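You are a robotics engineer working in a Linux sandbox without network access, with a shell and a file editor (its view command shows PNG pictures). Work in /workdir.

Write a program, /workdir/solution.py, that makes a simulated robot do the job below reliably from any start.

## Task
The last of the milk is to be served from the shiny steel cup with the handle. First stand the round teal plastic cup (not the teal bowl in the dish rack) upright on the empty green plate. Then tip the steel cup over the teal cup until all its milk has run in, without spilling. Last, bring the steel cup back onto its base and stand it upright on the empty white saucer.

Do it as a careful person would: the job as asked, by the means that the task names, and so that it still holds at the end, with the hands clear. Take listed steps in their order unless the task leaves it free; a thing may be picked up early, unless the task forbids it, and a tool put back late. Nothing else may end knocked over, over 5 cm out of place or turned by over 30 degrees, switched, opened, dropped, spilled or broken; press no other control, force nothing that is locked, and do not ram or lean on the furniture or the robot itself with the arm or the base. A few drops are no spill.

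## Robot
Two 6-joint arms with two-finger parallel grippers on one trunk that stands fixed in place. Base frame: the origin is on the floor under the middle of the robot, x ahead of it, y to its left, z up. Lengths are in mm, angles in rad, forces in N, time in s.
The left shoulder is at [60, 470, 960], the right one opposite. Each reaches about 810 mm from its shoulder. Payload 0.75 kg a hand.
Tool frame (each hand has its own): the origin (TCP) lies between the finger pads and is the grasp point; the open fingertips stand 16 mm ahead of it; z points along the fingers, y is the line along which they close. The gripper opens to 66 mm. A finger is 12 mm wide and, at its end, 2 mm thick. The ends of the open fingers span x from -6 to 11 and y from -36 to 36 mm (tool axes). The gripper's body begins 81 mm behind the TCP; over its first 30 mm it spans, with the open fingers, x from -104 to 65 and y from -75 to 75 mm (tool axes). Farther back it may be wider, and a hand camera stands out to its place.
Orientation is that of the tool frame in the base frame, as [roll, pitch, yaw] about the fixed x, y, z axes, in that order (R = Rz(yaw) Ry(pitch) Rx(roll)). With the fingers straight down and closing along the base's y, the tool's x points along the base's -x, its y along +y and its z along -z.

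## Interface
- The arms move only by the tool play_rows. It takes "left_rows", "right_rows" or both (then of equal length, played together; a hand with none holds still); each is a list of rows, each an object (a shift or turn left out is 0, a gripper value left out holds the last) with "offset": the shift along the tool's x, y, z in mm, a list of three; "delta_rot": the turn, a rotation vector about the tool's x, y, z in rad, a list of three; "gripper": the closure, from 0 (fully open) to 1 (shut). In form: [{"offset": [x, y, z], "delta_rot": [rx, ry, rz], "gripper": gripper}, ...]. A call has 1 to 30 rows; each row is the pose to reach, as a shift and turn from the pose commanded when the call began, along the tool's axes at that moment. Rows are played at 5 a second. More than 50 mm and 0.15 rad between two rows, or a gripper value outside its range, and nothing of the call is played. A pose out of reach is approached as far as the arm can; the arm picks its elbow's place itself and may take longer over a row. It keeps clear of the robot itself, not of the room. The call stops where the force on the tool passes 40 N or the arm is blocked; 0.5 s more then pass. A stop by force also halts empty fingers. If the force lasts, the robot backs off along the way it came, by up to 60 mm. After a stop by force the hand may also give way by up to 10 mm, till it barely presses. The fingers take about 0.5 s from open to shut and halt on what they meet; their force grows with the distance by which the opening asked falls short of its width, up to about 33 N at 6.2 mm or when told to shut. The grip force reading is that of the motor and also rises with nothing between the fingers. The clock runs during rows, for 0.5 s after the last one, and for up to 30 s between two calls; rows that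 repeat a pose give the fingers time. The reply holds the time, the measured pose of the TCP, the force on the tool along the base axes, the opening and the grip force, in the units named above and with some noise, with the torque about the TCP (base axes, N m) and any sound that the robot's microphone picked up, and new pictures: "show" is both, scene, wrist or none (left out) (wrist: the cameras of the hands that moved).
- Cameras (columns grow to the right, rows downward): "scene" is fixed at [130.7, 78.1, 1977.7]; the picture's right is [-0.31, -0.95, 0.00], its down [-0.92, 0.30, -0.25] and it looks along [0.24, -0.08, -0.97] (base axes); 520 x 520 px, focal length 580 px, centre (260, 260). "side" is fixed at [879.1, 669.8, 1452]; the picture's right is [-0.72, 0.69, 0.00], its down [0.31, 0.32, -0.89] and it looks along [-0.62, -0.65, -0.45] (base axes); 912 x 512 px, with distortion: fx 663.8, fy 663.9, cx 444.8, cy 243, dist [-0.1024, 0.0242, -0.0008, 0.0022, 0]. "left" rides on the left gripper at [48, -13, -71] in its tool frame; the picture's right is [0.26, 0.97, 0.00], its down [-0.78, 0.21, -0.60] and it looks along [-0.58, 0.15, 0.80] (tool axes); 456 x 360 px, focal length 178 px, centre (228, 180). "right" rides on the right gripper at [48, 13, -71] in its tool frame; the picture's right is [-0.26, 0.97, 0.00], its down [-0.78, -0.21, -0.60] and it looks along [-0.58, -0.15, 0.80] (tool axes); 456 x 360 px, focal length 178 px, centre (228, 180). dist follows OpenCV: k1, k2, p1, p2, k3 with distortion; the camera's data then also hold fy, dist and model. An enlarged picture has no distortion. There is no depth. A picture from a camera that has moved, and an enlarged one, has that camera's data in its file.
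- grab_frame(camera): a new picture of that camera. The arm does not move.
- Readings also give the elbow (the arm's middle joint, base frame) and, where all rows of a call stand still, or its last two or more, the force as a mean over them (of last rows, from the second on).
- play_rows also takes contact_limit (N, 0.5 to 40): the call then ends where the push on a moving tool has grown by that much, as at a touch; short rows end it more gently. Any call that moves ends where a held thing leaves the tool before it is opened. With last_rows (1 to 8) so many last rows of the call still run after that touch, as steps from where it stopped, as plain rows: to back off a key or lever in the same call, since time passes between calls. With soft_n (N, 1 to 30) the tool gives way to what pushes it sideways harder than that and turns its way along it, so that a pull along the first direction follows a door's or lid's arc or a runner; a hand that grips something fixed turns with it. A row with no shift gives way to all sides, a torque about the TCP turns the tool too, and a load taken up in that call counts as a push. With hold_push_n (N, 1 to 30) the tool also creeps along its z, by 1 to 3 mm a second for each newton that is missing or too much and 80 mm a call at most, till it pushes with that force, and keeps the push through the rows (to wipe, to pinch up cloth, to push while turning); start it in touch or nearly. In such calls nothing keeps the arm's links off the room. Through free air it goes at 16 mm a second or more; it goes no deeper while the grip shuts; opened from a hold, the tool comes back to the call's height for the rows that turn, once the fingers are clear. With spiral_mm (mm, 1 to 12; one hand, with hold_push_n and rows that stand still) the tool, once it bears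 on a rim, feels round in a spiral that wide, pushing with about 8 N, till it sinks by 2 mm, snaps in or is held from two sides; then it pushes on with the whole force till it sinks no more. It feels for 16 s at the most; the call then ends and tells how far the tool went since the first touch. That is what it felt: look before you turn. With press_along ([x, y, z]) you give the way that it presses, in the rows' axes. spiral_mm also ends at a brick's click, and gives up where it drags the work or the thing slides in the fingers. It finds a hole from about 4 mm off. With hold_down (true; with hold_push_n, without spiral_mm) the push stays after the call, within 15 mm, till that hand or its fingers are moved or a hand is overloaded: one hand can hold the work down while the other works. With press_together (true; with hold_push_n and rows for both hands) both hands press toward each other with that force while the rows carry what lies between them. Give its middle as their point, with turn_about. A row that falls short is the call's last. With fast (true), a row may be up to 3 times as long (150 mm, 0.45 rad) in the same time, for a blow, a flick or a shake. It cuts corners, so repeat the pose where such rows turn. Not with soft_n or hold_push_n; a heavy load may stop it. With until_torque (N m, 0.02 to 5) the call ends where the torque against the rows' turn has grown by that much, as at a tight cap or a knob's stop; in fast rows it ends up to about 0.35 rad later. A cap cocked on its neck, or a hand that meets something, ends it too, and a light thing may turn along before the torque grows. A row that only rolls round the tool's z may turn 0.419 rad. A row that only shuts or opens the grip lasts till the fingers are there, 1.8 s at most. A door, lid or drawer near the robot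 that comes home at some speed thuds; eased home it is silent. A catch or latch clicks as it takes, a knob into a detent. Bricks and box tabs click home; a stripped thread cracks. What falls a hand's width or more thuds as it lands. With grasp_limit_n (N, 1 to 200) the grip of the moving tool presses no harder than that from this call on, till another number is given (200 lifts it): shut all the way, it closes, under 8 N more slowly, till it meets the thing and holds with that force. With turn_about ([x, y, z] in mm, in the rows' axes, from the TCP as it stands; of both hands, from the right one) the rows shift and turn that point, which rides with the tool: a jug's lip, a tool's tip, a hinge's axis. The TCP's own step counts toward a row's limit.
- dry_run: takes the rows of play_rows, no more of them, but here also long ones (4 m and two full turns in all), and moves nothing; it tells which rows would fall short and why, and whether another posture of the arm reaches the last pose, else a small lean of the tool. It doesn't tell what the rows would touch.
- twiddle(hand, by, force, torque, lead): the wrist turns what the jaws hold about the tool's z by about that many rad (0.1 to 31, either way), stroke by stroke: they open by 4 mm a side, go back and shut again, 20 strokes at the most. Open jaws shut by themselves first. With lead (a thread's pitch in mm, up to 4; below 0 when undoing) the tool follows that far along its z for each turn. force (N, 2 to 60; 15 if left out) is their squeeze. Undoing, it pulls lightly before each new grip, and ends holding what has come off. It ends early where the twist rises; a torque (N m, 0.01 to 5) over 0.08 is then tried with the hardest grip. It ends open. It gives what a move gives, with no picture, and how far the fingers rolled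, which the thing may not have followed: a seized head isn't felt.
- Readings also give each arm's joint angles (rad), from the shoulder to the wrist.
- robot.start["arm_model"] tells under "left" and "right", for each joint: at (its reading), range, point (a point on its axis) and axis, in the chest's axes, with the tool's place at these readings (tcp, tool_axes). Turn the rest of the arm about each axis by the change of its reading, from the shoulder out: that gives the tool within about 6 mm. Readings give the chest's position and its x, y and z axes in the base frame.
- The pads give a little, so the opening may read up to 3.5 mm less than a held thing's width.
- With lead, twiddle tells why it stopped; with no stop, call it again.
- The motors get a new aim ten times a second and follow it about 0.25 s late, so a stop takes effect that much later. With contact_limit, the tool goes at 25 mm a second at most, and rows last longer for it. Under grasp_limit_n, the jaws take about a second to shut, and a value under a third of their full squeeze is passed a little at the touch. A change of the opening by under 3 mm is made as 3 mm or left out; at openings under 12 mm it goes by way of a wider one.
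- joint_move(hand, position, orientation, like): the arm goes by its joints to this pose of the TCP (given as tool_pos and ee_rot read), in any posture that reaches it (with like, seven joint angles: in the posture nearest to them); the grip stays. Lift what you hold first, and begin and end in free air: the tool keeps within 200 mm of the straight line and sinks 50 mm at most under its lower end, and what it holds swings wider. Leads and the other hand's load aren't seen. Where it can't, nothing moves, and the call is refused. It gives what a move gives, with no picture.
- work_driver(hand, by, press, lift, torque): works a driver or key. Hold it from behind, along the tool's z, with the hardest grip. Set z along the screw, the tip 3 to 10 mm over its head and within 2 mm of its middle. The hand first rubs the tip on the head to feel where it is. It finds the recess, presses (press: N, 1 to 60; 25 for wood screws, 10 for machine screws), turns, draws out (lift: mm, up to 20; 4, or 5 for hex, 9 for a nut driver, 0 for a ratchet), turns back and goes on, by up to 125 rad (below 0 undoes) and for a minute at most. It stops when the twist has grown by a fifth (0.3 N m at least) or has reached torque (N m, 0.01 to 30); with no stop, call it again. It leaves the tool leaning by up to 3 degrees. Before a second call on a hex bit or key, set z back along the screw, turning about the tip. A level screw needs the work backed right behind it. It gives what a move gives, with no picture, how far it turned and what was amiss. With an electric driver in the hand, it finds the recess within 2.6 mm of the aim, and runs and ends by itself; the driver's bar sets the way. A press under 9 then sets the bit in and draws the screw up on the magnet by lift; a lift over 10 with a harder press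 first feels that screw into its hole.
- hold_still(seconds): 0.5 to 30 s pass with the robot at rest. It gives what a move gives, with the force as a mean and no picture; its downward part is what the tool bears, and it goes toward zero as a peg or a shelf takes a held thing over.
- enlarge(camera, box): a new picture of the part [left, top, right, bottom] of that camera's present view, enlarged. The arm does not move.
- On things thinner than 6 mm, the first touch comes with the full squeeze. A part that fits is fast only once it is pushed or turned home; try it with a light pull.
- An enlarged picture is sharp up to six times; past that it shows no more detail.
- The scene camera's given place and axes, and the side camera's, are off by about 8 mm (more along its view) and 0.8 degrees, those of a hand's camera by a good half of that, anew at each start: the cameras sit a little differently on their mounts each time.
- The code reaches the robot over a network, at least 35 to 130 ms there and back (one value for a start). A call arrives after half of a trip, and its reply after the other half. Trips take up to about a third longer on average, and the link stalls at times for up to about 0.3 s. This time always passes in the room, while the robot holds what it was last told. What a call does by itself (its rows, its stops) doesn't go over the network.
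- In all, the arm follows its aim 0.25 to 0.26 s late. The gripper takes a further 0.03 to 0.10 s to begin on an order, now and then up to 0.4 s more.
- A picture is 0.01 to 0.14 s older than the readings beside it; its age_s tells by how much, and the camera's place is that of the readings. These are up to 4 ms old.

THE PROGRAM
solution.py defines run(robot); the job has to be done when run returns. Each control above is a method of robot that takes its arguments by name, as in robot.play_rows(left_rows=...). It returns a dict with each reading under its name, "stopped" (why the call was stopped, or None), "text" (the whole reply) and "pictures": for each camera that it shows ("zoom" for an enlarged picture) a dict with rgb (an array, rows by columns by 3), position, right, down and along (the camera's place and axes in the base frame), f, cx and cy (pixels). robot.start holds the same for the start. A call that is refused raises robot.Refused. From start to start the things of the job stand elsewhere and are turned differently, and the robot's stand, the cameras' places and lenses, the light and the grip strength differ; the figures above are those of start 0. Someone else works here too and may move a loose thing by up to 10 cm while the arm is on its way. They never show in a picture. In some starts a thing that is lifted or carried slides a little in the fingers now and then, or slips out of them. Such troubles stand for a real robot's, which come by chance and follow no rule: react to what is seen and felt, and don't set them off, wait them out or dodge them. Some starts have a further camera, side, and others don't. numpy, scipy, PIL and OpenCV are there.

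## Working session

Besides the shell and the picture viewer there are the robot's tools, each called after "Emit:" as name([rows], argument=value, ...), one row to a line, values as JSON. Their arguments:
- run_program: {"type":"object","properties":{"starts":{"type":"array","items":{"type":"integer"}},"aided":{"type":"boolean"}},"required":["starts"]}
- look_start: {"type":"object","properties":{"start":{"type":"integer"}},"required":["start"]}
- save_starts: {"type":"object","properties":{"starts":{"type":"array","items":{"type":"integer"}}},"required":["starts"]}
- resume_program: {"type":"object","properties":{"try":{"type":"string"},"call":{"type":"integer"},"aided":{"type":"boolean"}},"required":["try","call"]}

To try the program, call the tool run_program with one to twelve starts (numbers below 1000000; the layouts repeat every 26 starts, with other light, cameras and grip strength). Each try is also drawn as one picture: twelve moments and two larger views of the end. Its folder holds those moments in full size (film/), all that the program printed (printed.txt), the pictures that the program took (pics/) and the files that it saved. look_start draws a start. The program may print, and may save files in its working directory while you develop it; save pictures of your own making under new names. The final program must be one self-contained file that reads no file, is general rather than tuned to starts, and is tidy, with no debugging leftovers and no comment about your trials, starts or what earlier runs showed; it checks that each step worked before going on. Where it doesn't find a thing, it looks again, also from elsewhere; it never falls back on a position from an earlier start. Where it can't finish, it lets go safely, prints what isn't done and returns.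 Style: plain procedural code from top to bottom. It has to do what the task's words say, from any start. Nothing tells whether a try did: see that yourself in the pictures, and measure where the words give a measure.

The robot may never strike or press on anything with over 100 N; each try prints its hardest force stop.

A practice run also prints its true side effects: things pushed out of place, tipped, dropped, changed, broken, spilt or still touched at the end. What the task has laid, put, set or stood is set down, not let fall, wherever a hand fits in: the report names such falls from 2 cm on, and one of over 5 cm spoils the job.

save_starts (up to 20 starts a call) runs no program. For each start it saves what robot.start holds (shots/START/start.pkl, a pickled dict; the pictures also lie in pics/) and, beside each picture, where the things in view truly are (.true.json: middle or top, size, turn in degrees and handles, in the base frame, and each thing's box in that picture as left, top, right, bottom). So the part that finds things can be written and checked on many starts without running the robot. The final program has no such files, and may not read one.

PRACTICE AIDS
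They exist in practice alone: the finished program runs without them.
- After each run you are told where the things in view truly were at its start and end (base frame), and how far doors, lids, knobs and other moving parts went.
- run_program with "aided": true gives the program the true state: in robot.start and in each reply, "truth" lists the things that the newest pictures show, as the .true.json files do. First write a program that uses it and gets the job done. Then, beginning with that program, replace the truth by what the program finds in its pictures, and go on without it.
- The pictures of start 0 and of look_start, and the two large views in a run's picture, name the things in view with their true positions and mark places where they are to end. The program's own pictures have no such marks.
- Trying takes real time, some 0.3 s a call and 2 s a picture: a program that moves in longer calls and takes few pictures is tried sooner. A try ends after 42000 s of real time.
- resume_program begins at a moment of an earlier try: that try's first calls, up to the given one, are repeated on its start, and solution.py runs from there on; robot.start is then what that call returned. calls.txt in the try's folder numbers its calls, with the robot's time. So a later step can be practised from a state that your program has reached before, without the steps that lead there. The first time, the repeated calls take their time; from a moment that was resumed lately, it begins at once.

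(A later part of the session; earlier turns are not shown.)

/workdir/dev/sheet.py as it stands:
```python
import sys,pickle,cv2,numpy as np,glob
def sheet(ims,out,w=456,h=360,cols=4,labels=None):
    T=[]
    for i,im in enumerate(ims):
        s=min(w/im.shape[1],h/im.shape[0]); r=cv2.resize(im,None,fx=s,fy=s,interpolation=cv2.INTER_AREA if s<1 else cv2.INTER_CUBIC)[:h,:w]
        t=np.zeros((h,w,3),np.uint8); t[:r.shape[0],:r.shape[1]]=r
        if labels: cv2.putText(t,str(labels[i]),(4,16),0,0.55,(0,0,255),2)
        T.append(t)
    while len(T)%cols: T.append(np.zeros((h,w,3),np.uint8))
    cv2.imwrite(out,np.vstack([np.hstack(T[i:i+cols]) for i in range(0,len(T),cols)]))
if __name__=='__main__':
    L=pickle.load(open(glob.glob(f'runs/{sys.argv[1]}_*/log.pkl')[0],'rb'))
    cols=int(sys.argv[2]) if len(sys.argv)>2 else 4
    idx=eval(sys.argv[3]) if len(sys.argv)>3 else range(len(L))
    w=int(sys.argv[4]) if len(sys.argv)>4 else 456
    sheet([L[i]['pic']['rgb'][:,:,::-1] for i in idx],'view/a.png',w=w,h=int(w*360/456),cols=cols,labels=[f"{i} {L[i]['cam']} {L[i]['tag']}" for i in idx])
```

```bash
cd /workdir; cat dev/wrap.py dev/mk.sh dev/why.sh dev/show.py; cat runs/032_start6/out.txt | cut -c1-220
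```

```text
# ======================= dev wrapper =======================
import builtins, pickle, sys, time, traceback
_OUT = open('out.txt', 'w', buffering=1); _LOG = []; _T = {'truth': None, 'clock': 0, 'calls': 0, 'pics': 0}
_TN = {'cup': 'plastic cup', 'plate': 'bread plate', 'saucer': 'saucer', 'pot': 'milk pot'}
np.set_printoptions(precision=1, suppress=True, linewidth=200)
def _p(*a): builtins.print(f"[{_T['clock']:6.1f} c{_T['calls']}]", *a, file=_OUT)
def print(*a): _p('PRINT', *a); builtins.print(*a)
def _true(kind):
    for t in _T['truth'] or []:
        if t['name'] == _TN[kind]: return t
def _ts(kind):
    t = _true(kind)
    if not t: return ''
    c = np.array(t['centre']); a = np.radians(t['yaw'] + (180 if kind == 'pot' else 0))
    if kind == 'pot' and t['tilt'] < 20: c = c - 18 * compass(a)
    return f"true {c[:2]} foot {t['foot_top_z'][0]} yaw {(np.degrees(a) + 180) % 360 - 180:.0f} tilt {t['tilt']}"
def _ps(T): return 'None' if T is None else f"{T[:3, 3]} yaw {np.degrees(yaw(T)):.0f} lean {np.degrees(lean(T))[:2]}"
class _Robot:
    def __init__(s, r): s.r = r; s.start = r.start; s.Refused = r.Refused
    def __getattr__(s, name):
        def call(**k):
            _T['calls'] += 1
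            r = getattr(s.r, name)(**k)
            _T['clock'] = r.get('clock', _T['clock'])
            if r.get('truth') is not None and r.get('pictures'):
                tr = r['truth']; _T['truth'] = tr['things'] if isinstance(tr, dict) else tr
            if name in ('play_rows', 'hold_still'):
                h = 'left' if 'left_rows' in k else 'right'
                extra = [l for l in r['text'].split('\n') if any(w in l.lower() for w in ('sound', 'heard', 'short', 'stopp', 'slip', 'left the'))]
                if r['stopped'] or extra: _p('   !!', r['stopped'], extra)
                if _VERBOSE and name == 'play_rows':
                    _p('    ', h, len(k[h + '_rows']), np.array(r[h + '_tool_pos']), 'F', np.array(r[h + '_ft_force']), 'o', r[h + '_opening'], 'q', np.degrees(np.array(r[h + '_joint angles']))[[0, 1, 3, 4, 5, 6]])
            return r
        return call
_fit = fit
def fit(kind, guess, picture, *a):
    t = time.process_time(); score, T = _fit(kind, guess, picture, *a)
    stack = [f.name for f in traceback.extract_stack()[-7:-1] if not f.name.startswith('_') and f.name not in ('sight', 'call', 'run')]
    pic = {k: v for k, v in picture.items() if isinstance(k, str)}; pic['mask'] = pic['mask'].astype(np.uint8)
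    _LOG.append(dict(pic=pic, cam=_T['cam'], kind=kind, guess=guess, args=a, T=T, score=score, tag=stack[-1], truth=_T['truth'], clock=_T['clock'], read={k: v for k, v in state['reading'].items() if k not in ('pictures', 'text', 'arm_model', 'truth')}))
    _p(f"  #{len(_LOG) - 1} {stack[-1]} {_T['cam']} {kind} {score:.2f} {_ps(T)} moved {T[:3, 3] - guess[:3, 3]} {_ts(kind)}")
    return score, T
_snap = snap
def snap(camera, *a):
    _T['cam'] = camera; _T['pics'] += 1
    return _snap(camera, *a)
def _trace(name, show=lambda *a: '', after=lambda r, *a: None):
    f = globals()[name]
    def _g(*a, **k):
        try: _p(name, show(*a))
        except Exception as e: _p(name, 'LOGERR', repr(e))
        r = f(*a, **k)
        try: s = after(r, *a)
        except Exception as e: s = 'LOGERR ' + repr(e)
        if s: _p('  ->', s)
        return r
    globals()[name] = _g
def _peek(tag):
    if not _PEEK: return
    cam = 'side' if 'side' in _T['cams'] else 'scene'
    p = _T['cams'][cam]; p = dict(p, f=p.get('f', p.get('fx')))
    c = held_pose()[:3, 3] + 30 * held_pose()[:3, 2] if state['held'] else tool_pose(_T['hand'])[:3, 3]
    uv = project(p, c); r = 130 * pixels_per_mm(p, c); H, W = p['rgb'].shape[:2]
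    box = [int(np.clip(uv[0] - r, 0, W - 30)), int(np.clip(uv[1] - r, 0, H - 30)), int(np.clip(uv[0] + r, 30, W)), int(np.clip(uv[1] + r, 30, H))]
    pic = state['robot'].enlarge(camera=cam, box=box)['pictures']['zoom']
    _LOG.append(dict(pic=pic, cam=cam, kind=None, tag=tag, truth=_T['truth'], clock=_T['clock']))
    _p(f"  #{len(_LOG) - 1} peek {tag}", _ts(state['held']['kind']) if state['held'] else '', '| held', _ps(held_pose()) if state['held'] else '')
def _own(h):
    if not _PEEK: return
    pic = state['robot'].enlarge(camera=h, box=[114, 70, 342, 250])['pictures']['zoom']
    _LOG.append(dict(pic=pic, cam=h, kind=None, tag='own %.1f' % opening_of(h), truth=_T['truth'], clock=_T['clock']))
_trace('calibrate', lambda h: h, lambda r, h: str(state['lens'][h]['position']))
_trace('take', lambda h, g: (_T.update(hand=h), f"{h} {g['kind']} side={g.get('side')} q={np.degrees(inverse(h, world[g['kind']] @ g['grasp']))}")[1],
       lambda r, h, g: (_peek('taken'), _own(h), f"opening {opening_of(h)} level {state['held']['level']:.1f} grasp off {(inv(g['grasp']) @ state['held']['grasp'])[:3, 3]}")[2])
_trace('carry', _ps, lambda r, g: (_peek('carried'), f"{_ps(held_pose())} opening {opening_of(state['held']['hand'])}")[1])
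_trace('slide', _ps, lambda r, g: (_peek('slid'), f"{_ps(held_pose())} opening {opening_of(state['held']['hand'])}")[1])
_trace('put_down', _ps, lambda r, s: _peek('put'))
_trace('let_go', lambda: (_peek('letgo'), _ps(held_pose()))[1])
_trace('guide', lambda *a: '', lambda r, *a: f"place {r} held {_ps(held_pose())}")
_trace('post_watch', lambda *a: '', lambda r, *a: (lambda h: f"{h} {tool_pose(h)[:3, 3]} q={np.degrees(inverse(h, tool_pose(h)))}")(OTHER[state['held']['hand']]))
_trace('tip', lambda c, h, a, b, n: f'to {b}')
for _n in ('pour', 'clear_hands', 'overlook'): _trace(_n)
_trace('stand_on', lambda d: d)
def _dump():
    for e in _LOG:
        p = e['pic'] = dict(e['pic'])
        p['rgb'] = cv2.imencode('.jpg', p['rgb'], [cv2.IMWRITE_JPEG_QUALITY, 96, cv2.IMWRITE_JPEG_SAMPLING_FACTOR, cv2.IMWRITE_JPEG_SAMPLING_FACTOR_444])[1]
        if 'mask' in p: p['mask'] = cv2.imencode('.png', p['mask'].astype(np.uint8))[1]
    pickle.dump(_LOG, open('log.pkl', 'wb'))
_run = run
def run(robot):
    _T['cams'] = robot.start['pictures']
    try: _run(_Robot(robot))
    except Exception: _p(traceback.format_exc()); builtins.print('CRASH', traceback.format_exc()[-400:])
    finally:
        _p('end; pictures', _T['pics']); _dump()
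#!/bin/bash
# usage: mk.sh PEEK VERBOSE
cd /workdir
cat dev/p1.py dev/p2.py dev/p3.py > dev/prog.py
( cat dev/prog.py; echo; echo "_PEEK=${1:-0}; _VERBOSE=${2:-0}"; cat dev/wrap.py ) > solution.py
python3 -c "import ast;ast.parse(open('solution.py').read())"
#!/bin/bash
# why.sh RUN [lines before] [lines after]
cut -c1-${4:-175} runs/$1/out.txt | grep -v "guide $\|overlook $\|still_there" | sed 's/; the commanded.*//; s/  */ /g' | grep -B${2:-8} -A${3:-0} "PRINT Try"
import sys,glob
from off import *
from sheet import sheet
L=load(sys.argv[1])
idx=eval(sys.argv[2]) if len(sys.argv)>2 else range(len(L))
cols=int(sys.argv[3]) if len(sys.argv)>3 else 5
w=int(sys.argv[4]) if len(sys.argv)>4 else 330
plain=len(sys.argv)>5
ims=[];lab=[]
for i in idx:
    if i>=len(L): break
    e=L[i]
    if e['kind'] and not plain: ims.append(overlay(e['pic'],e['kind'],e['T'],guess=e['guess'])); lab.append(f"{i} {e['tag']} {e['cam'][0]} {e['kind']} {e['score']:.2f}")
    else: ims.append(e['pic']['rgb'][:,:,::-1]); lab.append(f"{i} {e['tag']}")
sheet(ims,'view/a.png',w=w,h=int(w*360/456),cols=cols,labels=lab)
[   0.0 c0] calibrate right
[   1.9 c1]      right 6 [ 378.5 -352.4 1108.1] F [-10.9  -3.9  -7.3] o 65.9 q [20.1 -7.4 89.4  0.3 91.7 -2.8]
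[   4.3 c3]      right 8 [ 301.6 -467.7 1160. ] F [ 8.2  0.9 10.5] o 65.9 q [  0.7 -33.  103.1  -0.1  88.5   0.6]
[   4.3 c4]   -> [ 53.6  15.6 -72.2]
[   4.3 c4] calibrate left
[   6.9 c5]      left 9 [ 379.4  347.8 1107.2] F [13.8 -6.1  7.5] o 65.9 q [20.6 -7.1 89.3  0.6 91.3 -2.2]
[   9.3 c7]      left 8 [ 299.9  472.6 1160.9] F [ 8.3 -1.2 10.3] o 65.9 q [ -1.  -33.3 103.1   0.5  88.7  -1.4]
[   9.3 c8]   -> [ 47.9 -15.  -69.2]
[   9.3 c8] clear_hands 
[   9.3 c10]   #0 search scene plate 0.96 [368.5 -37.6 911.8] yaw 0 lean [-0.6 -0.5] moved [ 0.5 -3.6 11.8] true [348. -22.] foot 900.0 yaw 73 tilt 0
[   9.3 c12]   #1 search scene saucer 0.93 [345.5 178.4 910.1] yaw 0 lean [-0.5 -0.6] moved [ 1.2 -7.  10.1] true [322. 193.] foot 900.0 yaw -108 tilt 0
[   9.3 c14]   #2 search scene cup 0.89 [639.1 -31.9 905.1] yaw 64 lean [ 0.6 -1. ] moved [-0.9  0.1  5.1] true [614. -17.] foot 900.0 yaw 148 tilt 0
[   9.3 c16]   #3 search scene pot 0.76 [549.1 169.8 884.5] yaw 89 lean [-0.6 -0.8] moved [  3.    4.9 -15.5] true [518.7 174. ] foot 900.0 yaw 89 tilt 0
[   9.3 c16] take right cup side=0 q=[ 35.5  51.9  47.2  39.6  30.3 -60.5]
[   9.3 c16] overlook 
[  20.8 c17]      right 19 [ 545.3  -82.7 1056.9] F [-16.9 -15.6  -7.1] o 65.9 q [39.  29.6 55.8 -1.5 57.   2.3]
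[  20.8 c18]   #4 closer_look right cup 0.84 [611.3 -16.9 903.9] yaw 6 lean [-0.8  0.6] moved [-27.8  15.    3.9] true [614. -17.] foot 900.0 yaw 148 tilt 0
[  23.8 c19]      right 8 [ 567.     3.  1013.9] F [-2.  -0.9  4.4] o 65.9 q [ 38.4  38.4  59.3  34.6  29.9 -54.8]
[  23.8 c20]   #5 closer_look right cup 0.83 [617.6 -18.  906. ] yaw 7 lean [-1. -2.] moved [ 6.3 -1.1  2. ] true [614. -17.] foot 900.0 yaw 148 tilt 0
[  25.8 c21]      right 2 [ 567.4    3.2 1013.1] F [-0.7  0.1  4.5] o 30.1 q [ 38.3  38.4  59.5  35.1  29.5 -55. ]
[  27.3 c22]      right 4 [583.7  22.2 987.5] F [-21.6 -16.3  -3.1] o 30.1 q [ 39.   45.7  51.2  32.5  29.5 -54.5]
[  27.3 c23]   #6 closer_look right cup 0.80 [623.8  -7.3 904.5] yaw 6 lean [-3.9 -2.5] moved [ 6.2 10.6 -1.5] true [614. -17.] foot 900.0 yaw 148 tilt 0
[  29.2 c24]      right 4 [589.7  37.3 983.2] F [-25.6 -21.2  -2.9] o 30.1 q [ 40.5  51.   40.9  21.8  34.2 -44.7]
[  29.2 c25]   #7 closer_look right cup 0.78 [631.3   4.8 903.2] yaw 6 lean [-6.2 -2.1] moved [ 7.5 12.1 -1.3] true [614. -17.] foot 900.0 yaw 148 tilt 0
[  29.2 c25] PRINT Trying again, because the right arm does not reach
[  29.2 c25] clear_hands 
[  31.5 c26]      right 6 [ 582.3   34.3 1061.7] F [ 3.3  1.8 -6.4] o 30.1 q [ 40.8  45.1  39.7  20.2  35.7 -42.6]
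[  32.8 c27]      right 2 [ 582.5   33.9 1062.1] F [13.3 10.5 -1.1] o 65.9 q [ 40.8  45.1  39.7  19.8  35.8 -42.5]
[  38.1 c28]      right 23 [ 300.1 -473.5 1157.1] F [8.4 1.6 8.7] o 65.9 q [ -2.4 -33.6 104.1   1.9  87.9  -2.2]
[  38.1 c29]   #8 find scene plate 0.97 [368.5 -37.6 911.8] yaw 0 lean [-0.6 -0.5] moved [-0.3 -1.8 11.8] true [348. -22.] foot 900.0 yaw 73 tilt 0
[  38.1 c30]   #9 find scene saucer 0.93 [345.4 178.  910.8] yaw 0 lean [-0.6 -0.7] moved [-0.1 -2.7 10.8] true [322. 193.] foot 900.0 yaw -108 tilt 0
[  38.1 c31]   #10 find scene cup 0.90 [639.4 -31.  902.2] yaw 59 lean [ 0.6 -0.4] moved [0.3 0.9 2.2] true [614. -17.] foot 900.0 yaw 148 tilt 0
[  38.1 c32]   #11 find scene pot 0.75 [548.3 168.8 886.6] yaw 90 lean [-1.8  0.3] moved [  3.6   8.4 -13.4] true [518.7 174. ] foot 900.0 yaw 89 tilt 0
[  38.1 c32] take right cup side=0 q=[ 37.5  51.5  48.  -32.3  26.6  51.1]
[  38.1 c32] overlook 
[  45.6 c33]      right 19 [ 545.4  -82.9 1052.8] F [-18.7 -13.2  -7.1] o 65.9 q [39.  29.8 56.2 -1.6 56.8  2.5]
[  45.6 c34]   #12 closer_look right cup 0.84 [611.8 -15.8 903.1] yaw 0 lean [-0.5  0.2] moved [-26.8  15.9   3.1] true [614. -17.] foot 900.0 yaw 148 tilt 0
[  48.8 c35]      right 7 [ 619.8  -60.8 1013.1] F [1.  0.4 4.7] o 65.9 q [ 40.9  38.4  59.6 -35.4  29.6  55.2]
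[  48.8 c36]   #13 closer_look right cup 0.74 [632.1 -12.2 893.5] yaw 1 lean [1.8 3.1] moved [20.4  3.7 -9.6] true [614. -17.] foot 900.0 yaw 148 tilt 0
[  51.4 c37]      right 6 [ 645.7  -62.  1000.3] F [-21.8 -19.   -4.3] o 65.9 q [ 38.2  44.3  49.9 -22.6  32.3  43.5]
[  51.4 c38]   #14 closer_look right cup 0.75 [639.3 -11.1 890.9] yaw 2 lean [5.1 7.8] moved [ 7.2  1.1 -2.6] true [614. -17.] foot 900.0 yaw 148 tilt 0
[  53.4 c39]      right 2 [646.3 -61.8 999.9] F [-11.6  -8.7  -0.5] o 30.1 q [ 38.1  44.5  49.5 -22.2  32.5  43.4]
[  55.3 c40]      right 6 [684.1 -55.5 964.4] F [-26.8 -19.8  -3.6] o 30.1 q [35.  60.  25.5 -8.  41.2 32.1]
[  55.3 c41]   #15 closer_look right cup 0.64 [661.   -7.3 889.9] yaw 2 lean [5.8 8.4] moved [21.7  3.8 -1.1] true [614. -17.] foot 900.0 yaw 148 tilt 0
[  55.3 c41] PRINT Trying again, because the right arm does not reach
[  55.3 c41] clear_hands 
[  58.1 c42]      right 7 [ 682.3  -60.9 1055. ] F [ 6.8  6.9 -0.6] o 30.1 q [34.7 57.5 16.  -6.8 47.1 30.7]
[  59.3 c43]      right 2 [ 682.9  -60.1 1046.2] F [19.4 14.6  0.4] o 65.9 q [34.7 57.2 18.1 -6.8 45.8 30.7]
[  65.1 c44]      right 25 [ 338.8 -460.7 1172.5] F [9.4 1.5 9.1] o 65.9 q [  1.8 -27.7  98.1   0.3  85.    1.9]
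[  66.1 c45]      right 2 [ 299.1 -468.8 1159. ] F [9.6 1.7 7.8] o 65.9 q [  0.3 -33.5 103.7  -0.1  88.5   0.2]
[  66.1 c46]   #16 find scene plate 0.97 [368.5 -37.6 911.8] yaw 0 lean [-0.6 -0.5] moved [-0.3 -1.7 11.8] true [348. -22.] foot 900.0 yaw 73 tilt 0
[  66.1 c47]   #17 find scene saucer 0.93 [345.4 177.5 911.7] yaw 0 lean [-0.7 -0.7] moved [-0.1 -3.2 11.7] true [322. 193.] foot 900.0 yaw -108 tilt 0
[  66.1 c48]   #18 find scene cup 0.90 [639.1 -31.2 902.8] yaw 58 lean [ 0.4 -0.2] moved [0.5 0.5 2.8] true [614. -17.] foot 900.0 yaw 148 tilt 0
[  66.1 c49]   #19 find scene pot 0.76 [549.7 171.6 879.4] yaw 90 lean [-1.8  0.5] moved [  5.4  11.2 -20.6] true [518.7 174. ] foot 900.0 yaw 89 tilt 0
[  66.1 c49] take right cup side=0 q=[33.8 52.8 45.4  1.5 23.1 11.3]
[  66.1 c49] overlook 
[  73.9 c50]      right 19 [ 544.4  -84.9 1054.5] F [-17.3 -14.9  -6.3] o 65.9 q [38.9 29.3 56.7 -1.6 56.9  2.1]
[  73.9 c51]   #20 closer_look right cup 0.84 [613.1 -14.5 902.2] yaw -6 lean [-0.1 -0.2] moved [-25.3  17.3   2.2] true [614. -17.] foot 900.0 yaw 148 tilt 0
[  76.6 c52]      right 5 [ 632.2  -58.5 1009.5] F [-1.3  0.3  3.8] o 65.9 q [36.  39.6 57.8 -2.5 24.2 15.8]
[  76.6 c53]   #21 closer_look right cup 0.74 [639.8  -4.9 890.7] yaw -6 lean [3.1 4.1] moved [ 26.7   9.6 -11.5] true [614. -17.] foot 900.0 yaw 148 tilt 0
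[  79.7 c54]      right 8 [667.4 -53.8 997.1] F [-29.4 -17.2  -4.5] o 65.9 q [33.5 50.  40.6  6.5 32.2 11.1]
[  79.7 c55]   #22 closer_look right cup 0.62 [649.7   1.5 883.9] yaw -6 lean [6.3 8.3] moved [ 9.8  6.4 -6.8] true [614. -17.] foot 900.0 yaw 148 tilt 0
[  82.2 c56]      right 5 [683.4 -53.1 984.1] F [-9.4 -4.6  0.7] o 65.9 q [31.7 58.9 24.9 11.7 41.2 11.3]
[  82.2 c57]   #23 closer_look right cup 0.63 [660.2  14.3 878.1] yaw -7 lean [ 9.  12.2] moved [10.6 12.8 -5.9] true [614. -17.] foot 900.0 yaw 148 tilt 0
[  82.2 c57] PRINT Trying again, because the teal cup is not where it was
[  82.2 c57] clear_hands 
[  88.8 c58]      right 25 [ 341.7 -457.2 1167.6] F [9.6 2.1 8.3] o 65.9 q [  1.2 -27.6  99.1   1.9  83.8   0. ]
[  89.9 c59]      right 2 [ 299.5 -470.3 1160.9] F [8.3 1.1 8.3] o 65.9 q [  0.  -33.  102.9  -0.1  89.2  -0.3]
[  89.9 c60]   #24 find scene plate 0.97 [368.5 -37.6 911.8] yaw 0 lean [-0.6 -0.5] moved [-0.3 -1.7 11.8] true [348. -22.] foot 900.0 yaw 73 tilt 0
[  89.9 c61]   #25 find scene saucer 0.93 [345.4 177.5 911.7] yaw 0 lean [-0.7 -0.7] moved [-0.1 -3.1 11.7] true [322. 193.] foot 900.0 yaw -108 tilt 0
< truncated lines 192-307 >
... 969.2] F [  9.8 -14.8   2.4] o 3.0 q [ 54.8  22.2  79.8  17.4  61.1 -85.1]
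[ 227.7 c148]      left 1 [317.3  14.  965.6] F [ 1.4 -3.4 -0.1] o 3.0 q [ 54.8  22.2  80.6  17.6  60.3 -85.5]
[ 228.6 c149]      left 1 [317.1  13.7 962.1] F [ 0.2 -0.9  4. ] o 3.0 q [ 54.8  22.6  80.7  17.8  60.1 -85.7]
[ 229.4 c150]      left 1 [317.5  14.1 959.5] F [ 2.1 -3.4  6.4] o 3.0 q [ 54.7  22.7  80.9  17.9  59.9 -86. ]
[ 230.3 c151]      left 1 [318.2  13.  958.8] F [ 3.2 -4.5  9.8] o 3.0 q [ 54.7  22.8  81.   18.1  59.4 -86.1]
[ 231.1 c152]      left 1 [318.3  11.9 958.2] F [ 4.3 -6.1 12.9] o 3.0 q [ 54.7  22.8  81.3  18.4  58.8 -86.2]
[ 232.0 c153]      left 1 [318.5  11.2 957.6] F [ 6.1 -8.2 16.3] o 3.2 q [ 54.7  22.8  81.5  18.6  58.3 -86.5]
[ 232.0 c154]   #64 peek letgo true [350. -22.] foot 906.0 yaw -167 tilt 4 | held [356.2 -17.5 913.2] yaw -56 lean [-1.6 -0.7]
[ 232.0 c154] let_go [356.2 -17.5 913.2] yaw -56 lean [-1.6 -0.7]
[ 234.2 c155]      left 2 [318.7  11.5 957.7] F [-2.3  4.4 -1. ] o 32.2 q [ 54.7  22.7  81.6  18.5  58.2 -86.6]
[ 237.1 c156]      left 11 [ 306.8   25.1 1038.8] F [ 0.5  1.2 -9.7] o 32.2 q [ 55.2  14.3  79.3  16.5  64.5 -83.2]
[ 238.4 c157]      left 2 [ 306.7   25.6 1041.9] F [ 7.6 -8.7 -0.2] o 65.9 q [ 55.2  14.   79.3  16.5  64.5 -83.2]
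[ 238.4 c158]   #65 peek put  | held 
[ 238.4 c159]   #66 stand_on right cup 0.78 [353.5 -17.8 905.8] yaw 46 lean [ 1. -1.] moved [ 3.  -0.3  0.5] true [352. -24.] foot 909.0 yaw -167 tilt 0
[ 238.4 c159] clear_hands 
[ 243.7 c160]      left 20 [ 300.5  470.3 1157.7] F [ 9.1 -1.3  8.1] o 65.9 q [ -1.1 -33.2 103.7   1.4  88.3  -1.4]
[ 247.6 c161]      right 16 [ 299.3 -470.6 1156.9] F [ 7.9  1.9 10.1] o 65.9 q [ -1.  -33.5 104.    1.1  88.3  -1.1]
[ 247.6 c162]   #67 find scene plate 0.99 [368.6 -37.3 910.2] yaw 0 lean [-0.3 -0.5] moved [-0.2 -1.3 10.2] true [348. -22.] foot 900.0 yaw 73 tilt 0
[ 247.6 c163]   #68 find scene saucer 0.93 [345.4 178.  910.8] yaw 0 lean [-0.6 -0.7] moved [-0.1 -2.7 10.8] true [322. 193.] foot 900.0 yaw -108 tilt 0
[ 247.6 c163] overlook 
[ 252.9 c164]      right 18 [ 286.9  -84.  1136.9] F [ -7.5 -14.3 -10.4] o 65.9 q [60.4  4.9 71.7 -1.9 82.7  4.1]
[ 252.9 c166]   #69 search right cup 0.91 [348.4 -21.2 914.8] yaw 55 lean [-1.8 -0.3] moved [-6.  -5.7 14.8] true [352. -24.] foot 909.0 yaw -167 tilt 0
[ 258.1 c167]      right 18 [ 301.5 -469.7 1158.4] F [9.1 1.5 9. ] o 65.9 q [ -0.9 -32.9 103.3   1.1  88.7  -1.4]
[ 258.1 c168]   #70 find scene pot 0.78 [549.4 170.5 882.6] yaw 90 lean [-1.1  0.1] moved [  5.   10.1 -17.4] true [518.7 174. ] foot 900.0 yaw 89 tilt 0
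[ 258.1 c168] take left pot side=1 q=[ -35.4   14.8  110.7   92.    25.1 -116.8]
[ 258.1 c168] overlook 
[ 263.1 c169]      left 15 [ 481.2  183.3 1102.4] F [-15.5  11.3 -10.4] o 65.9 q [34.6 16.7 62.  -0.9 80.3  1.9]
[ 263.1 c170]   #71 closer_look left pot 0.64 [520.4 168.6 896.9] yaw 88 lean [-1.6  0. ] moved [-24.1   8.3  -3.1] true [518.7 174. ] foot 900.0 yaw 89 tilt 0
[ 268.5 c171]      left 16 [461.7 247.9 999.1] F [10.3 -9.1 -1.7] o 65.9 q [ 40.5  -1.5 123.7 -84.   27.7 110. ]
[ 268.5 c172]   #72 closer_look left pot 0.69 [522.1 176.2 898. ] yaw 88 lean [-0.6  0.4] moved [1.7 7.6 1.1] true [518.7 174. ] foot 900.0 yaw 89 tilt 0
[ 272.3 c173]      left 2 [460.4 247.4 998.4] F [ 5.8 -5.3 -3.7] o 22.1 q [ 40.7  -1.7 124.  -84.2  27.6 110.4]
[ 273.9 c174]      left 5 [492.2 253.6 972.1] F [-11.3   6.4   1.3] o 22.1 q [ 36.2   4.9 121.5 -93.7  23.9 118.1]
[ 273.9 c175]   #73 closer_look left pot 0.64 [521.2 176.4 899.6] yaw 88 lean [-0.6  1.2] moved [-0.9  0.2  1.7] true [518.7 174. ] foot 900.0 yaw 89 tilt 0
[ 275.9 c176]      left 4 [511.2 251.9 961.4] F [-11.8   6.1   3.1] o 22.1 q [ 34.4   8.6 118.5 -96.2  22.1 120.2]
[ 277.2 c177]      left 3 [519.8 249.3 956. ] F [-12.2   6.5   2. ] o 22.1 q [ 33.9  10.5 116.7 -95.8  21.5 119.4]
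[ 278.5 c178]      left 2 [521.1 249.5 955.8] F [-9.5  3.7  2.4] o 9.4 q [ 33.5  10.6 116.6 -96.5  20.9 120.1]
[ 278.5 c179]   #74 peek taken true [519.7 174. ] foot 900.0 yaw 86 tilt 0 | held [522.4 177.  898.9] yaw 88 lean [ 0. -0.]
[ 278.5 c180]   -> opening 9.4 level -1.1 grasp off [-0.1 -0.6  1.3]
[ 278.5 c180] pour 
[ 278.5 c180] carry [356.6   0.3 997.9] yaw 69 lean [0. 0.]
[ 281.1 c181]      left 8 [519.8 250.7 992.5] F [  1.4   0.  -12.3] o 9.4 q [ 33.5   6.5 113.2 -73.2  21.6  94.6]
[ 282.4 c182]      left 3 [ 521.9  250.8 1004. ] F [  2.9  -1.3 -10. ] o 9.4 q [ 33.5   5.7 112.7 -74.1  21.9  95.9]
[ 286.9 c183]      left 19 [ 377.6   70.2 1058.9] F [-6.  15.2 -8.2] o 9.4 q [ 62.8   3.4 104.6 -60.3  35.   84.2]
[ 287.7 c184]      left 1 [ 378.    68.3 1056.7] F [-7.5 11.1 -5.2] o 9.4 q [ 62.6   3.7 104.5 -60.   34.3  84.2]
[ 287.7 c185]   #76 peek carried true [355.5  -1.8] foot 998.0 yaw 69 tilt 2 | held [356.2  -0.7 999.6] yaw 69 lean [ 0.  -0.5]
[ 287.7 c185]   -> [356.2  -0.7 999.6] yaw 69 lean [ 0.  -0.5] opening 9.4
[ 287.7 c185] post_watch 
[ 291.8 c186]      right 16 [ 394.5 -144.  1143.1] F [-19.6  -9.4 -12.9] o 65.9 q [ 29.1  19.6  55.1  38.4 100.7 -78.4]
[ 291.8 c186]   -> right [ 394.5 -144.  1143.1] q=[ 29.1  19.5  55.4  38.4 100.6 -78.4]
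[ 291.8 c186] guide 
[ 291.8 c187]   #77 guide right pot 0.53 [354.1   4.9 996.9] yaw 70 lean [-0.3 -2.1] moved [-2.4  6.6 -4.4] true [355.5  -2.8] foot 998.0 yaw 69 tilt 2
[ 291.8 c188]   #78 guide right cup 0.83 [354.3 -18.5 908.3] yaw 53 lean [0.3 0.6] moved [ 5.9  2.7 -1.7] true [352. -24.] foot 909.0 yaw -167 tilt 0
[ 291.8 c188]   -> place [361.3 -25.5 910.8] held [360.4  -2.5 999.7] yaw 70 lean [-0.7 -2.7]
[ 291.8 c188] tip to (42, 24)
[ 298.1 c189]      left 18 [ 425.2   39.7 1098.7] F [-8.1 13.8 -8. ] o 9.4 q [ 58.8  10.6  87.7 -48.2  36.8  19.5]
[ 298.1 c189] guide 
[ 298.1 c190]   #79 guide right pot 0.77 [ 412.4   43.2 1010.6] yaw 45 lean [ 34.7 -30.5] moved [ 2.8 10.6  5.3] true [405.  16.] foot 979.0 yaw 41 tilt 44
[ 298.1 c191]   #80 still_there right cup 0.77 [355.4 -21.5 911.6] yaw 53 lean [-0.3  0.7] moved [ 1.1 -3.   3.3] true [352. -24.] foot 909.0 yaw -167 tilt 0
[ 298.1 c191]   -> place [363.  -31.7 905.4] held [ 419.9   32.4 1006.9] yaw 46 lean [ 34.5 -31. ]
[ 300.4 c192]      left 2 [ 417.8   35.2 1093.1] F [ 10.6 -17.4  -0.9] o 9.4 q [ 60.   10.6  89.1 -51.3  36.5  28.4]
[ 301.2 c193]      left 1 [ 417.9   36.9 1094.8] F [  8.8 -18.6  -2.5] o 9.4 q [ 59.9  10.3  89.2 -50.8  36.5  27.9]
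[ 301.2 c193] tip to (56, 12)
[ 303.9 c194]      left 10 [ 415.4   22.  1096.5] F [ 1.1 -1.8  2.4] o 9.4 q [ 61.8  11.8  89.5 -61.1  35.3  23.4]
[ 303.9 c194] guide 
[ 303.9 c195]   #81 guide right pot 0.79 [ 415.7   30.7 1008.8] yaw 41 lean [ 37.8 -40.9] moved [ 0.3 -4.6  1.5] true [401.   4.] foot 973.0 yaw 38 tilt 53
[ 303.9 c196]   #82 still_there right cup 0.73 [356.1 -20.1 910.6] yaw 53 lean [0.  0.1] moved [ 1.7 -1.5  2.2] true [352. -24.] foot 909.0 yaw -167 tilt 0
[ 303.9 c196]   -> place [361.7 -27.5 905. ] held [ 421.9   24.4 1004.6] yaw 41 lean [ 37.6 -41.3]
[ 306.0 c197]      left 2 [ 414.8   24.  1088. ] F [  9.4 -16.6  -1.3] o 9.4 q [ 61.9  11.8  91.4 -64.6  34.7  27.3]
[ 306.0 c197] tip to (66, 8)
[ 308.1 c198]      left 7 [ 407.2   12.6 1090.4] F [ 2.2 -1.5  2.8] o 9.4 q [ 63.9  12.5  92.8 -75.8  34.7  29. ]
[ 308.1 c198] guide 
[ 308.1 c199]   #83 guide right pot 0.75 [ 420.8   28.9 1005. ] yaw 40 lean [ 39.2 -52.1] moved [-0.3 -1.9  1. ] true [399.   0.] foot 966.0 yaw 36 tilt 63
[ 308.1 c200]   #84 still_there right cup 0.78 [355.7 -20.8 911.1] yaw 53 lean [-0.2  0.1] moved [ 1.4 -2.2  2.8] true [352. -24.] foot 909.0 yaw -167 tilt 0
[ 308.1 c200]   -> place [364.4 -31.1 905.4] held [ 429.7   18.9 1001.2] yaw 40 lean [ 39.1 -52.5]
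[ 310.4 c201]      left 2 [ 409.3    9.8 1084.7] F [-7.5 13.8 -7.2] o 9.4 q [ 63.6  13.7  90.3 -68.9  35.5  20.4]
[ 311.2 c202]      left 1 [ 409.4    9.4 1085.5] F [-6.8 12.5 -7. ] o 9.4 q [ 63.5  13.7  90.  -68.1  35.5  19.5]
[ 311.2 c202] tip to (86, 7)
[ 314.3 c203]      left 12 [ 388.5  -12.5 1081.6] F [1.3 1.5 0.9] o 9.4 q [ 68.2  16.1  94.  -93.   39.   27.1]
[ 314.3 c203] guide 
[ 314.3 c204]   #85 guide right pot 0.58 [ 424.8   17.  1009.4] yaw 31 lean [ 47.5 -71.9] moved [-0.4 -4.9  2.1] true [393. -14.] foot 962.0 yaw 12 tilt 82
[ 314.3 c205]   #86 still_there right cup 0.62 [356.4 -14.8 909.8] yaw 53 lean [ 0.6 -0.3] moved [2.1 3.7 1.5] true [352. -24.] foot 909.0 yaw -167 tilt 0
[ 314.3 c205]   -> place [363.9 -23.2 905.6] held [ 433.1   14.9 1005.7] yaw 32 lean [ 47.6 -72.2]
[ 314.3 c205] tip to (102, 7)
[ 317.9 c206]      left 10 [ 363.2  -19.9 1073.6] F [ 2.6 -2.4  3.3] o 9.4 q [  72.3   18.3   99.1 -110.6   48.4   32.6]
[ 317.9 c206] guide 
[ 317.9 c207]   #87 guide right pot 0.59 [ 415.3   14.7 1016.7] yaw 33 lean [ 54.4 -84.1] moved [-1.9 -3.2 -0.5] true [379. -17.] foot 962.0 yaw -141 tilt 97
[ 317.9 c208]   #88 still_there right cup 0.59 [356.2 -18.2 912.3] yaw 52 lean [-0.5 -0.1] moved [1.9 0.3 4. ] true [352. -24.] foot 909.0 yaw -167 tilt 0
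[ 317.9 c208]   -> place [364.1 -22.  905.4] held [ 423.6   13.9 1012.7] yaw 34 lean [ 54.8 -84.2]
[ 317.9 c208] tip to (126, 8)
[ 322.4 c209]      left 14 [ 326.8  -41.3 1061.9] F [-1.8 17.3  0. ] o 9.3 q [  77.8   25.6   98.9 -121.5   63.8   21.5]
[ 322.4 c209] guide 
[ 322.4 c210]   #89 guide right pot 0.69 [ 392.8    2.8 1037.5] yaw 35 lean [  69.2 -103.3] moved [-1.1 -4.9 -1.7] true [357. -28.] foot 955.0 yaw -145 tilt 121
[ 322.4 c211]   #90 still_there right cup 0.61 [355.8 -16.8 911.5] yaw 52 lean [ 0.4 -0.2] moved [1.5 1.7 3.2] true [352. -24.] foot 909.0 yaw -167 tilt 0
[ 322.4 c211]   -> place [366.1 -20.6 906.3] held [ 402.9    3.  1034.6] yaw 36 lean [  70.1 -103. ]
[ 324.1 c212]      left 1 [ 327.   -42.9 1062.4] F [  2.5 -13.8 -11.5] o 9.4 q [  77.6   25.4   98.9 -121.6   62.8   19.2]
[ 325.0 c213]      left 1 [ 328.1  -41.4 1063.8] F [  2.1 -15.1 -10.1] o 9.4 q [  77.6   24.9   98.9 -120.9   62.5   18.2]
[ 329.6 c214] tip to (np.float64(126.23836065882423), 30)
[ 331.1 c215]      left 4 [ 328.5  -40.3 1084.5] F [ -0.7   1.3 -13.9] o 9.4 q [  77.5   22.8   97.9 -119.3   61.    15.4]
[ 331.1 c215] tip to (0, 50)
[ 336.9 c216]      left 25 [ 412.3   64.1 1107.8] F [  8.3 -15.8  -3. ] o 9.4 q [ 58.7   4.9  94.3 -50.9  35.6  40.7]
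[ 338.9 c217]      left 7 [ 388.4   71.9 1065.2] F [ 4.1 -8.8 -0.4] o 9.4 q [ 61.5   3.2 106.  -68.2  31.9  93.9]
[ 338.9 c217] stand_on saucer
[ 343.0 c218]      right 17 [ 298.1 -469.9 1159.1] F [ 8.3  1.1 10.4] o 65.9 q [ -0.7 -33.8 103.8   0.9  88.4  -0.7]
[ 343.0 c218] carry [345.5 180.7 950.9] yaw 125 lean [0. 0.]
[ 343.9 c219]      left 1 [ 387.1   71.3 1064. ] F [-2.4  3.9 -5.7] o 9.4 q [ 61.6   3.2 106.1 -68.1  31.9  94. ]
[ 347.6 c220]      left 15 [ 299.4  236.6 1011. ] F [ 2.9 -2.   1.7] o 9.4 q [ 75.6  -0.7 121.9 -61.4  82.5 133.7]
[ 347.6 c221]   #91 peek carried true [339.3 172.6] foot 955.0 yaw 121 tilt 2 | held [344.3 179.3 954.4] yaw 125 lean [-0.5  0.2]
[ 347.6 c221]   -> [344.3 179.3 954.4] yaw 125 lean [-0.5  0.2] opening 9.4
[ 347.6 c221] post_watch 
[ 352.3 c222]      right 19 [ 341.8   48.7 1101.5] F [-14.8 -20.9  -9.7] o 65.9 q [ 53.5  30.2  46.2  25.2  75.3 -42.9]
[ 352.3 c222]   -> right [ 341.8   48.7 1101.5] q=[ 53.5  30.1  46.3  25.2  75.3 -42.8]
[ 352.3 c222] guide 
[ 352.3 c223]   #92 guide right pot 0.81 [340.  179.8 955.6] yaw 123 lean [-3.7 -3.6] moved [-3.8 -0.7  1.6] true [339.3 173.6] foot 954.0 yaw 121 tilt 2
[ 352.3 c224]   #93 guide right saucer 0.79 [324.4 197.6 898.8] yaw 1 lean [ 0.3 -3. ] moved [-21.1  16.9  -1.2] true [322. 193.] foot 900.0 yaw -108 tilt 0
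[ 352.3 c224]   -> place [324.1 194.  901. ] held [342.6 175.4 957.6] yaw 123 lean [-4.  -0.7]
[ 356.8 c225]      left 9 [279.9 248.7 984.4] F [-0.7 -2.8  2.8] o 9.4 q [ 78.3   2.1 125.1 -59.   85.1 137.3]
[ 357.6 c226]      left 1 [279.9 251.  980.8] F [  2.4 -11.5  -4.9] o 9.4 q [ 78.3   2.1 126.  -59.4  84.5 137.7]
[ 357.6 c226] guide 
[ 357.6 c227]   #94 guide right pot 0.75 [321.9 198.1 921.4] yaw 124 lean [ 2.2 -2. ] moved [-1.6  0.7 -0.1] true [321.5 188.7] foot 920.0 yaw 122 tilt 2
[ 357.6 c228]   #95 still_there right saucer 0.82 [323.9 198.5 898.8] yaw 1 lean [ 0.1 -2.8] moved [-0.5  0.9 -0. ] true [322. 193.] foot 900.0 yaw -108 tilt 0
[ 357.6 c228]   -> place [324.5 194.6 898.7] held [323.1 195.4 921.3] yaw 124 lean [1.9 0.9]
[ 357.6 c228] put_down [324.5 194.6 908.7] yaw 125 lean [0. 0.]
[ 360.1 c229]      left 4 [279.9 252.3 968.9] F [ 0.1 -1.8  3.5] o 9.4 q [ 78.4   3.3 127.5 -60.   83.  142.7]
[ 360.9 c230]      left 1 [279.7 252.9 966.5] F [ 0.4 -2.6  2.8] o 9.4 q [ 78.4   3.6 127.8 -60.   82.8 143.2]
[ 361.8 c231]      left 1 [279.9 252.1 964.4] F [ 0.4 -2.   4.4] o 9.4 q [ 78.4   4.  127.8 -60.1  82.5 143.7]
[ 362.6 c232]      left 1 [280.4 252.8 963.7] F [-1.  -1.8  9.4] o 9.4 q [ 78.5   4.1 128.1 -60.5  82.5 144.7]
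[ 363.5 c233]      left 1 [281.1 252.4 962.9] F [-2.9 -0.1 11.2] o 9.4 q [ 78.5   4.4 128.2 -60.9  82.4 145.3]
[ 364.4 c234]      left 1 [281.3 252.1 961.9] F [-2.4 -0.4 13.5] o 9.3 q [ 78.5   4.7 128.2 -61.1  82.4 146. ]
[ 364.4 c235]   #96 peek letgo true [323.5 187.7] foot 906.0 yaw 122 tilt 4 | held [328.4 194.6 907.4] yaw 126 lean [-1.  -1.8]
[ 364.4 c235] let_go [328.4 194.6 907.4] yaw 126 lean [-1.  -1.8]
[ 366.6 c236]      left 2 [281.3 252.1 961.9] F [-0.3  1.3  0.5] o 24.3 q [ 78.5   4.7 128.2 -61.1  82.4 146. ]
[ 369.3 c237]      left 10 [250.1 237.5 997.4] F [-0.4 -3.6 -5.7] o 24.3 q [ 84.5  -0.5 124.6 -56.6  87.9 144.3]
[ 371.4 c238]      left 2 [250.1 237.4 997.7] F [-0.1  3.   0.4] o 65.8 q [ 84.5  -0.6 124.6 -56.6  88.  144.3]
[ 371.4 c239]   #97 peek put  | held 
[ 371.4 c240]   #98 stand_on right pot 0.76 [327.7 194.  907.6] yaw 125 lean [ 0.1 -2.8] moved [ 3.8 -3.5 -1.2] true [325.5 184.7] foot 909.0 yaw 122 tilt 0
[ 371.4 c240] clear_hands 
[ 377.9 c241]      left 25 [ 298.6  471.3 1156.9] F [ 1.1 -2.4 -9.4] o 65.8 q [ -1.  -33.5 104.    0.8  88.5  -0.9]
[ 382.6 c242]      right 20 [ 299.8 -471.6 1162.3] F [9.3 0.3 8.7] o 65.9 q [ -1.1 -33.1 102.7   0.9  89.1  -1.1]
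[ 382.6 c243]   #99 find scene plate 0.99 [368.6 -37.2 910.2] yaw 0 lean [-0.3 -0.5] moved [-0.2 -1.3 10.2] true [348. -22.] foot 900.0 yaw 73 tilt 0
[ 382.6 c244]   #100 find scene saucer 0.80 [345.5 177.3 911.9] yaw 0 lean [-0.7 -0.6] moved [-0.1 -3.3 11.9] true [322. 193.] foot 900.0 yaw -108 tilt 0
[ 382.6 c244] overlook 
[ 388.1 c245]      right 19 [ 277.8  -87.9 1135.9] F [ -7.6 -14.7 -10.5] o 65.9 q [61.   3.5 73.5 -1.5 82.6  3.9]
[ 388.1 c247]   #101 search right cup 0.66 [350.1 -18.9 912.4] yaw -10 lean [-2.2  1.2] moved [ 8.1  8.3 -9.6] true [352. -24.] foot 909.0 yaw -167 tilt 0
[ 393.2 c248]      right 18 [ 300.  -466.9 1157.3] F [9.3 2.1 7.7] o 65.9 q [  0.1 -33.3 103.8   0.8  88.3  -0.3]
[ 393.2 c249]   #102 find scene pot 0.80 [349.9 185.1 888.8] yaw 119 lean [-0.9 -0.9] moved [ 21.5  -9.4 -21.2] true [325.5 184.7] foot 909.0 yaw 122 tilt 0
[ 393.2 c250] PRINT Done: the milk is in the teal cup on the green plate, and the steel cup stands on the saucer.
[ 393.2 c250] end; pictures 96
```

```bash
cd /workdir; grep -v "F \[" runs/032_start6/out.txt | grep -v "guide $\|overlook $" | sed 's/  */ /g' | cut -c1-170 | awk -F'[][]' '{split($2,a," "); if (a[1]>=89 && a[1]<=232) print}' | grep -v "scene saucer\|scene pot"
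```

```text
[ 89.9 c60] #24 find scene plate 0.97 [368.5 -37.6 911.8] yaw 0 lean [-0.6 -0.5] moved [-0.3 -1.7 11.8] true [348. -22.] foot 900.0 yaw 73 tilt 0
[ 89.9 c62] #26 find scene cup 0.89 [638.9 -31.2 902.7] yaw 59 lean [ 0.4 -0.1] moved [0.5 0.7 2.7] true [614. -17.] foot 900.0 yaw 148 tilt 0
[ 89.9 c63] take right cup side=0 q=[ 41.6 54. 43.1 -49.1 41. 74.4]
[ 97.5 c65] #28 closer_look right cup 0.85 [612.9 -15. 902. ] yaw -7 lean [-0.2 -0.1] moved [-25.3 16.8 2. ] true [614. -17.] foot 900.0 yaw 148 tilt 0
[ 101.2 c67] #29 closer_look right cup 0.76 [629.3 -21.8 893.3] yaw -7 lean [4.3 4.6] moved [16.4 -6.8 -8.8] true [614. -17.] foot 900.0 yaw 148 tilt 0
[ 104.0 c69] #30 closer_look right cup 0.68 [643.2 -16.4 887.1] yaw -7 lean [7.9 8.6] moved [13.9 5.4 -6.2] true [614. -17.] foot 900.0 yaw 148 tilt 0
[ 104.0 c69] PRINT Trying again, because the teal cup is not where it was
[ 104.0 c69] clear_hands 
[ 110.2 c71] #31 find scene plate 0.97 [368.5 -37.6 911.9] yaw 0 lean [-0.6 -0.5] moved [-0.3 -1.7 11.9] true [348. -22.] foot 900.0 yaw 73 tilt 0
[ 116.0 c75] #33 search right cup 0.81 [609.8 -16.2 905.9] yaw 1 lean [-0.4 1.3] moved [-6.4 -4.4 5.9] true [614. -17.] foot 900.0 yaw 148 tilt 0
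[ 121.5 c77] take right cup side=0 q=[ 40.6 47.1 51.9 17.1 31.9 -36.4]
[ 127.9 c79] #35 closer_look right cup 0.83 [611.3 -14.3 905. ] yaw -0 lean [-0.4 0.9] moved [1.4 1.9 5. ] true [614. -17.] foot 900.0 yaw 148 tilt 0
[ 130.5 c81] #36 closer_look right cup 0.87 [615.5 -16.5 907.1] yaw -1 lean [-0.7 -1. ] moved [ 4.3 -2.2 2.1] true [614. -17.] foot 900.0 yaw 148 tilt 0
[ 134.0 c84] #37 closer_look right cup 0.82 [618. -14.7 905.2] yaw -2 lean [-2. -1.9] moved [ 2.5 1.8 -1.9] true [614. -17.] foot 900.0 yaw 148 tilt 0
[ 135.5 c86] #38 closer_look right cup 0.84 [617.8 -13.6 905.1] yaw -2 lean [-2.2 -1.7] moved [-0.2 1.1 -0.1] true [614. -17.] foot 900.0 yaw 148 tilt 0
[ 141.6 c90] #39 peek taken true [620. -9.] foot 899.0 yaw 161 tilt 2 | held [616.6 -12.1 902.9] yaw -0 lean [0. 0.]
[ 141.6 c91] -> opening 6.1 level 2.9 grasp off [ 4.7 -0.1 3.6]
[ 141.6 c91] stand_on plate
[ 141.6 c91] carry [368.8 -35.9 954.9] yaw 40 lean [0. 0.]
[ 149.7 c95] #41 peek carried true [365. -30.] foot 954.0 yaw -158 tilt 3 | held [367. -34.7 957.4] yaw 40 lean [ 0.6 -0.8]
[ 149.7 c95] -> [367. -34.7 957.4] yaw 40 lean [ 0.6 -0.8] opening 6.1
[ 149.7 c95] post_watch 
[ 154.3 c96] -> left [ 417.1 91.5 1097. ] q=[-33. 31.1 45.7 -38.5 98.3 77.7]
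[ 154.3 c97] #42 guide left cup 0.82 [363.7 -30.5 964.2] yaw 97 lean [ 1.5 -0.1] moved [-2.4 4.6 9.5] true [364. -30.] foot 954.0 yaw -158 tilt 3
[ 154.3 c98] #43 guide left plate 0.95 [344.9 -26.3 903.9] yaw 0 lean [-0.7 0.8] moved [-23.9 9.6 3.9] true [348. -22.] foot 900.0 yaw 73 tilt 0
[ 154.3 c98] -> place [349.2 -26.7 898.6] held [366.2 -33.9 957.7] yaw 40 lean [ 2.2 -0.9]
[ 159.3 c101] #44 guide left cup 0.85 [347.4 -26.2 929.3] yaw -12 lean [-2.6 -0.7] moved [ 1.1 -0.2 0.9] true [349. -22.] foot 922.0 yaw -158 tilt 1
[ 159.3 c102] #45 still_there left plate 0.98 [345.7 -27.2 903.4] yaw 0 lean [-0.8 0.3] moved [ 0.8 -0.9 -0.5] true [348. -22.] foot 900.0 yaw 73 tilt 0
[ 159.3 c102] -> place [349.8 -26.5 900.3] held [351.2 -28.1 924.5] yaw 41 lean [-1.9 -1.6]
[ 159.3 c102] put_down [349.8 -26.5 910.3] yaw 40 lean [0. 0.]
[ 164.8 c108] #46 peek letgo true [350. -18.] foot 907.0 yaw -158 tilt 3 | held [351.6 -23.9 910.2] yaw 40 lean [ 0.4 -0.4]
[ 164.8 c108] let_go [351.6 -23.9 910.2] yaw 40 lean [ 0.4 -0.4]
[ 170.4 c112] #47 peek put | held 
[ 170.4 c113] #48 stand_on left cup 0.92 [348.4 -21.3 916.6] yaw -10 lean [-2.7 0.6] moved [3.4 4.9 2.7] true [350. -18.] foot 909.0 yaw -157 tilt 0
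[ 170.4 c113] clear_hands 
[ 180.5 c116] #49 find scene plate 0.99 [368.6 -37.2 910.1] yaw 0 lean [-0.3 -0.5] moved [-0.2 -1.3 10.1] true [348. -22.] foot 900.0 yaw 73 tilt 0
[ 185.8 c120] #51 search right cup 0.88 [349.9 -11.8 911.3] yaw -56 lean [ 0.9 -2.1] moved [-4.6 -4.5 11.3] true [350. -18.] foot 909.0 yaw -157 tilt 0
[ 191.0 c122] take left cup side=0 q=[-56.5 23.7 78.5 -13. 63.7 80.8]
[ 197.4 c124] #53 closer_look left cup 0.85 [344.3 -18.8 911.5] yaw -49 lean [-0.2 1.9] moved [-5.7 -7. 1.5] true [350. -18.] foot 909.0 yaw -157 tilt 0
[ 200.9 c126] #54 closer_look left cup 0.77 [345.7 -18.7 910.9] yaw -49 lean [-0.3 1.5] moved [ 1.4 0.1 -0.6] true [350. -18.] foot 909.0 yaw -157 tilt 0
[ 204.6 c129] #55 closer_look left cup 0.92 [346.9 -18.4 911.1] yaw -49 lean [-2.2 4. ] moved [1.2 0.3 0.2] true [350. -18.] foot 909.0 yaw -157 tilt 0
[ 206.1 c131] #56 closer_look left cup 0.86 [345.8 -17.5 911.4] yaw -49 lean [-0.8 5.2] moved [-1.1 0.9 0.3] true [350. -18.] foot 909.0 yaw -157 tilt 0
[ 212.2 c135] #57 peek taken true [344. -21.] foot 909.0 yaw -168 tilt 0 | held [350.1 -16.8 914.1] yaw -57 lean [-0. 0.]
[ 212.2 c136] -> opening 3.5 level 4.1 grasp off [ 0.6 -0.1 1.4]
[ 212.2 c136] stand_on plate
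[ 212.2 c136] carry [368.8 -35.9 956.1] yaw -56 lean [0. 0.]
[ 215.8 c139] #59 peek carried true [361. -40.] foot 946.0 yaw -167 tilt 5 | held [368.4 -35.9 959.6] yaw -56 lean [-0.3 -0.4]
[ 215.8 c139] -> [368.4 -35.9 959.6] yaw -56 lean [-0.3 -0.4] opening 3.0
[ 215.8 c139] post_watch 
[ 219.9 c140] -> right [ 407.2 -162.6 1105.3] q=[ 26.2 17. 66.4 37.8 94. -84.2]
[ 219.9 c141] #60 guide right cup 0.83 [360.8 -37.9 950.2] yaw -112 lean [1.9 3. ] moved [-8.5 -1.6 -5.8] true [362. -40.] foot 946.0 yaw -167 tilt 5
[ 219.9 c142] #61 guide right plate 0.92 [351. -17.4 895.3] yaw -0 lean [ 0.6 -2.9] moved [-17.8 18.5 -4.7] true [348. -22.] foot 900.0 yaw 73 tilt 0
[ 219.9 c142] -> place [352. -16.3 901.9] held [364.1 -35. 955.5] yaw -56 lean [1.3 5.8]
[ 224.7 c145] #62 guide right cup 0.77 [349.8 -22.5 925.3] yaw -51 lean [ 2.4 -4.7] moved [ 2. -5.7 6. ] true [345. -21.] foot 919.0 yaw -167 tilt 3
[ 224.7 c146] #63 still_there right plate 0.95 [351.3 -16.8 895.1] yaw 0 lean [ 0.8 -2.9] moved [ 0.3 0.6 -0.2] true [348. -22.] foot 900.0 yaw 73 tilt 0
[ 224.7 c146] -> place [352.5 -12.4 899.1] held [351.7 -14.2 926.8] yaw -56 lean [ 1.9 -1.9]
[ 224.7 c146] put_down [352.5 -12.4 909.1] yaw -56 lean [0. 0.]
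[ 232.0 c154] #64 peek letgo true [350. -22.] foot 906.0 yaw -167 tilt 4 | held [356.2 -17.5 913.2] yaw -56 lean [-1.6 -0.7]
[ 232.0 c154] let_go [356.2 -17.5 913.2] yaw -56 lean [-1.6 -0.7]
```

```bash
cd /workdir; export OMP_NUM_THREADS=1 PYTHONPATH=$PYTHONPATH:dev; python3 dev/show.py 032_start6 "[4,5,6,7,13,14,15,21,22,23]" 4 400
```

```text
(no output)
```

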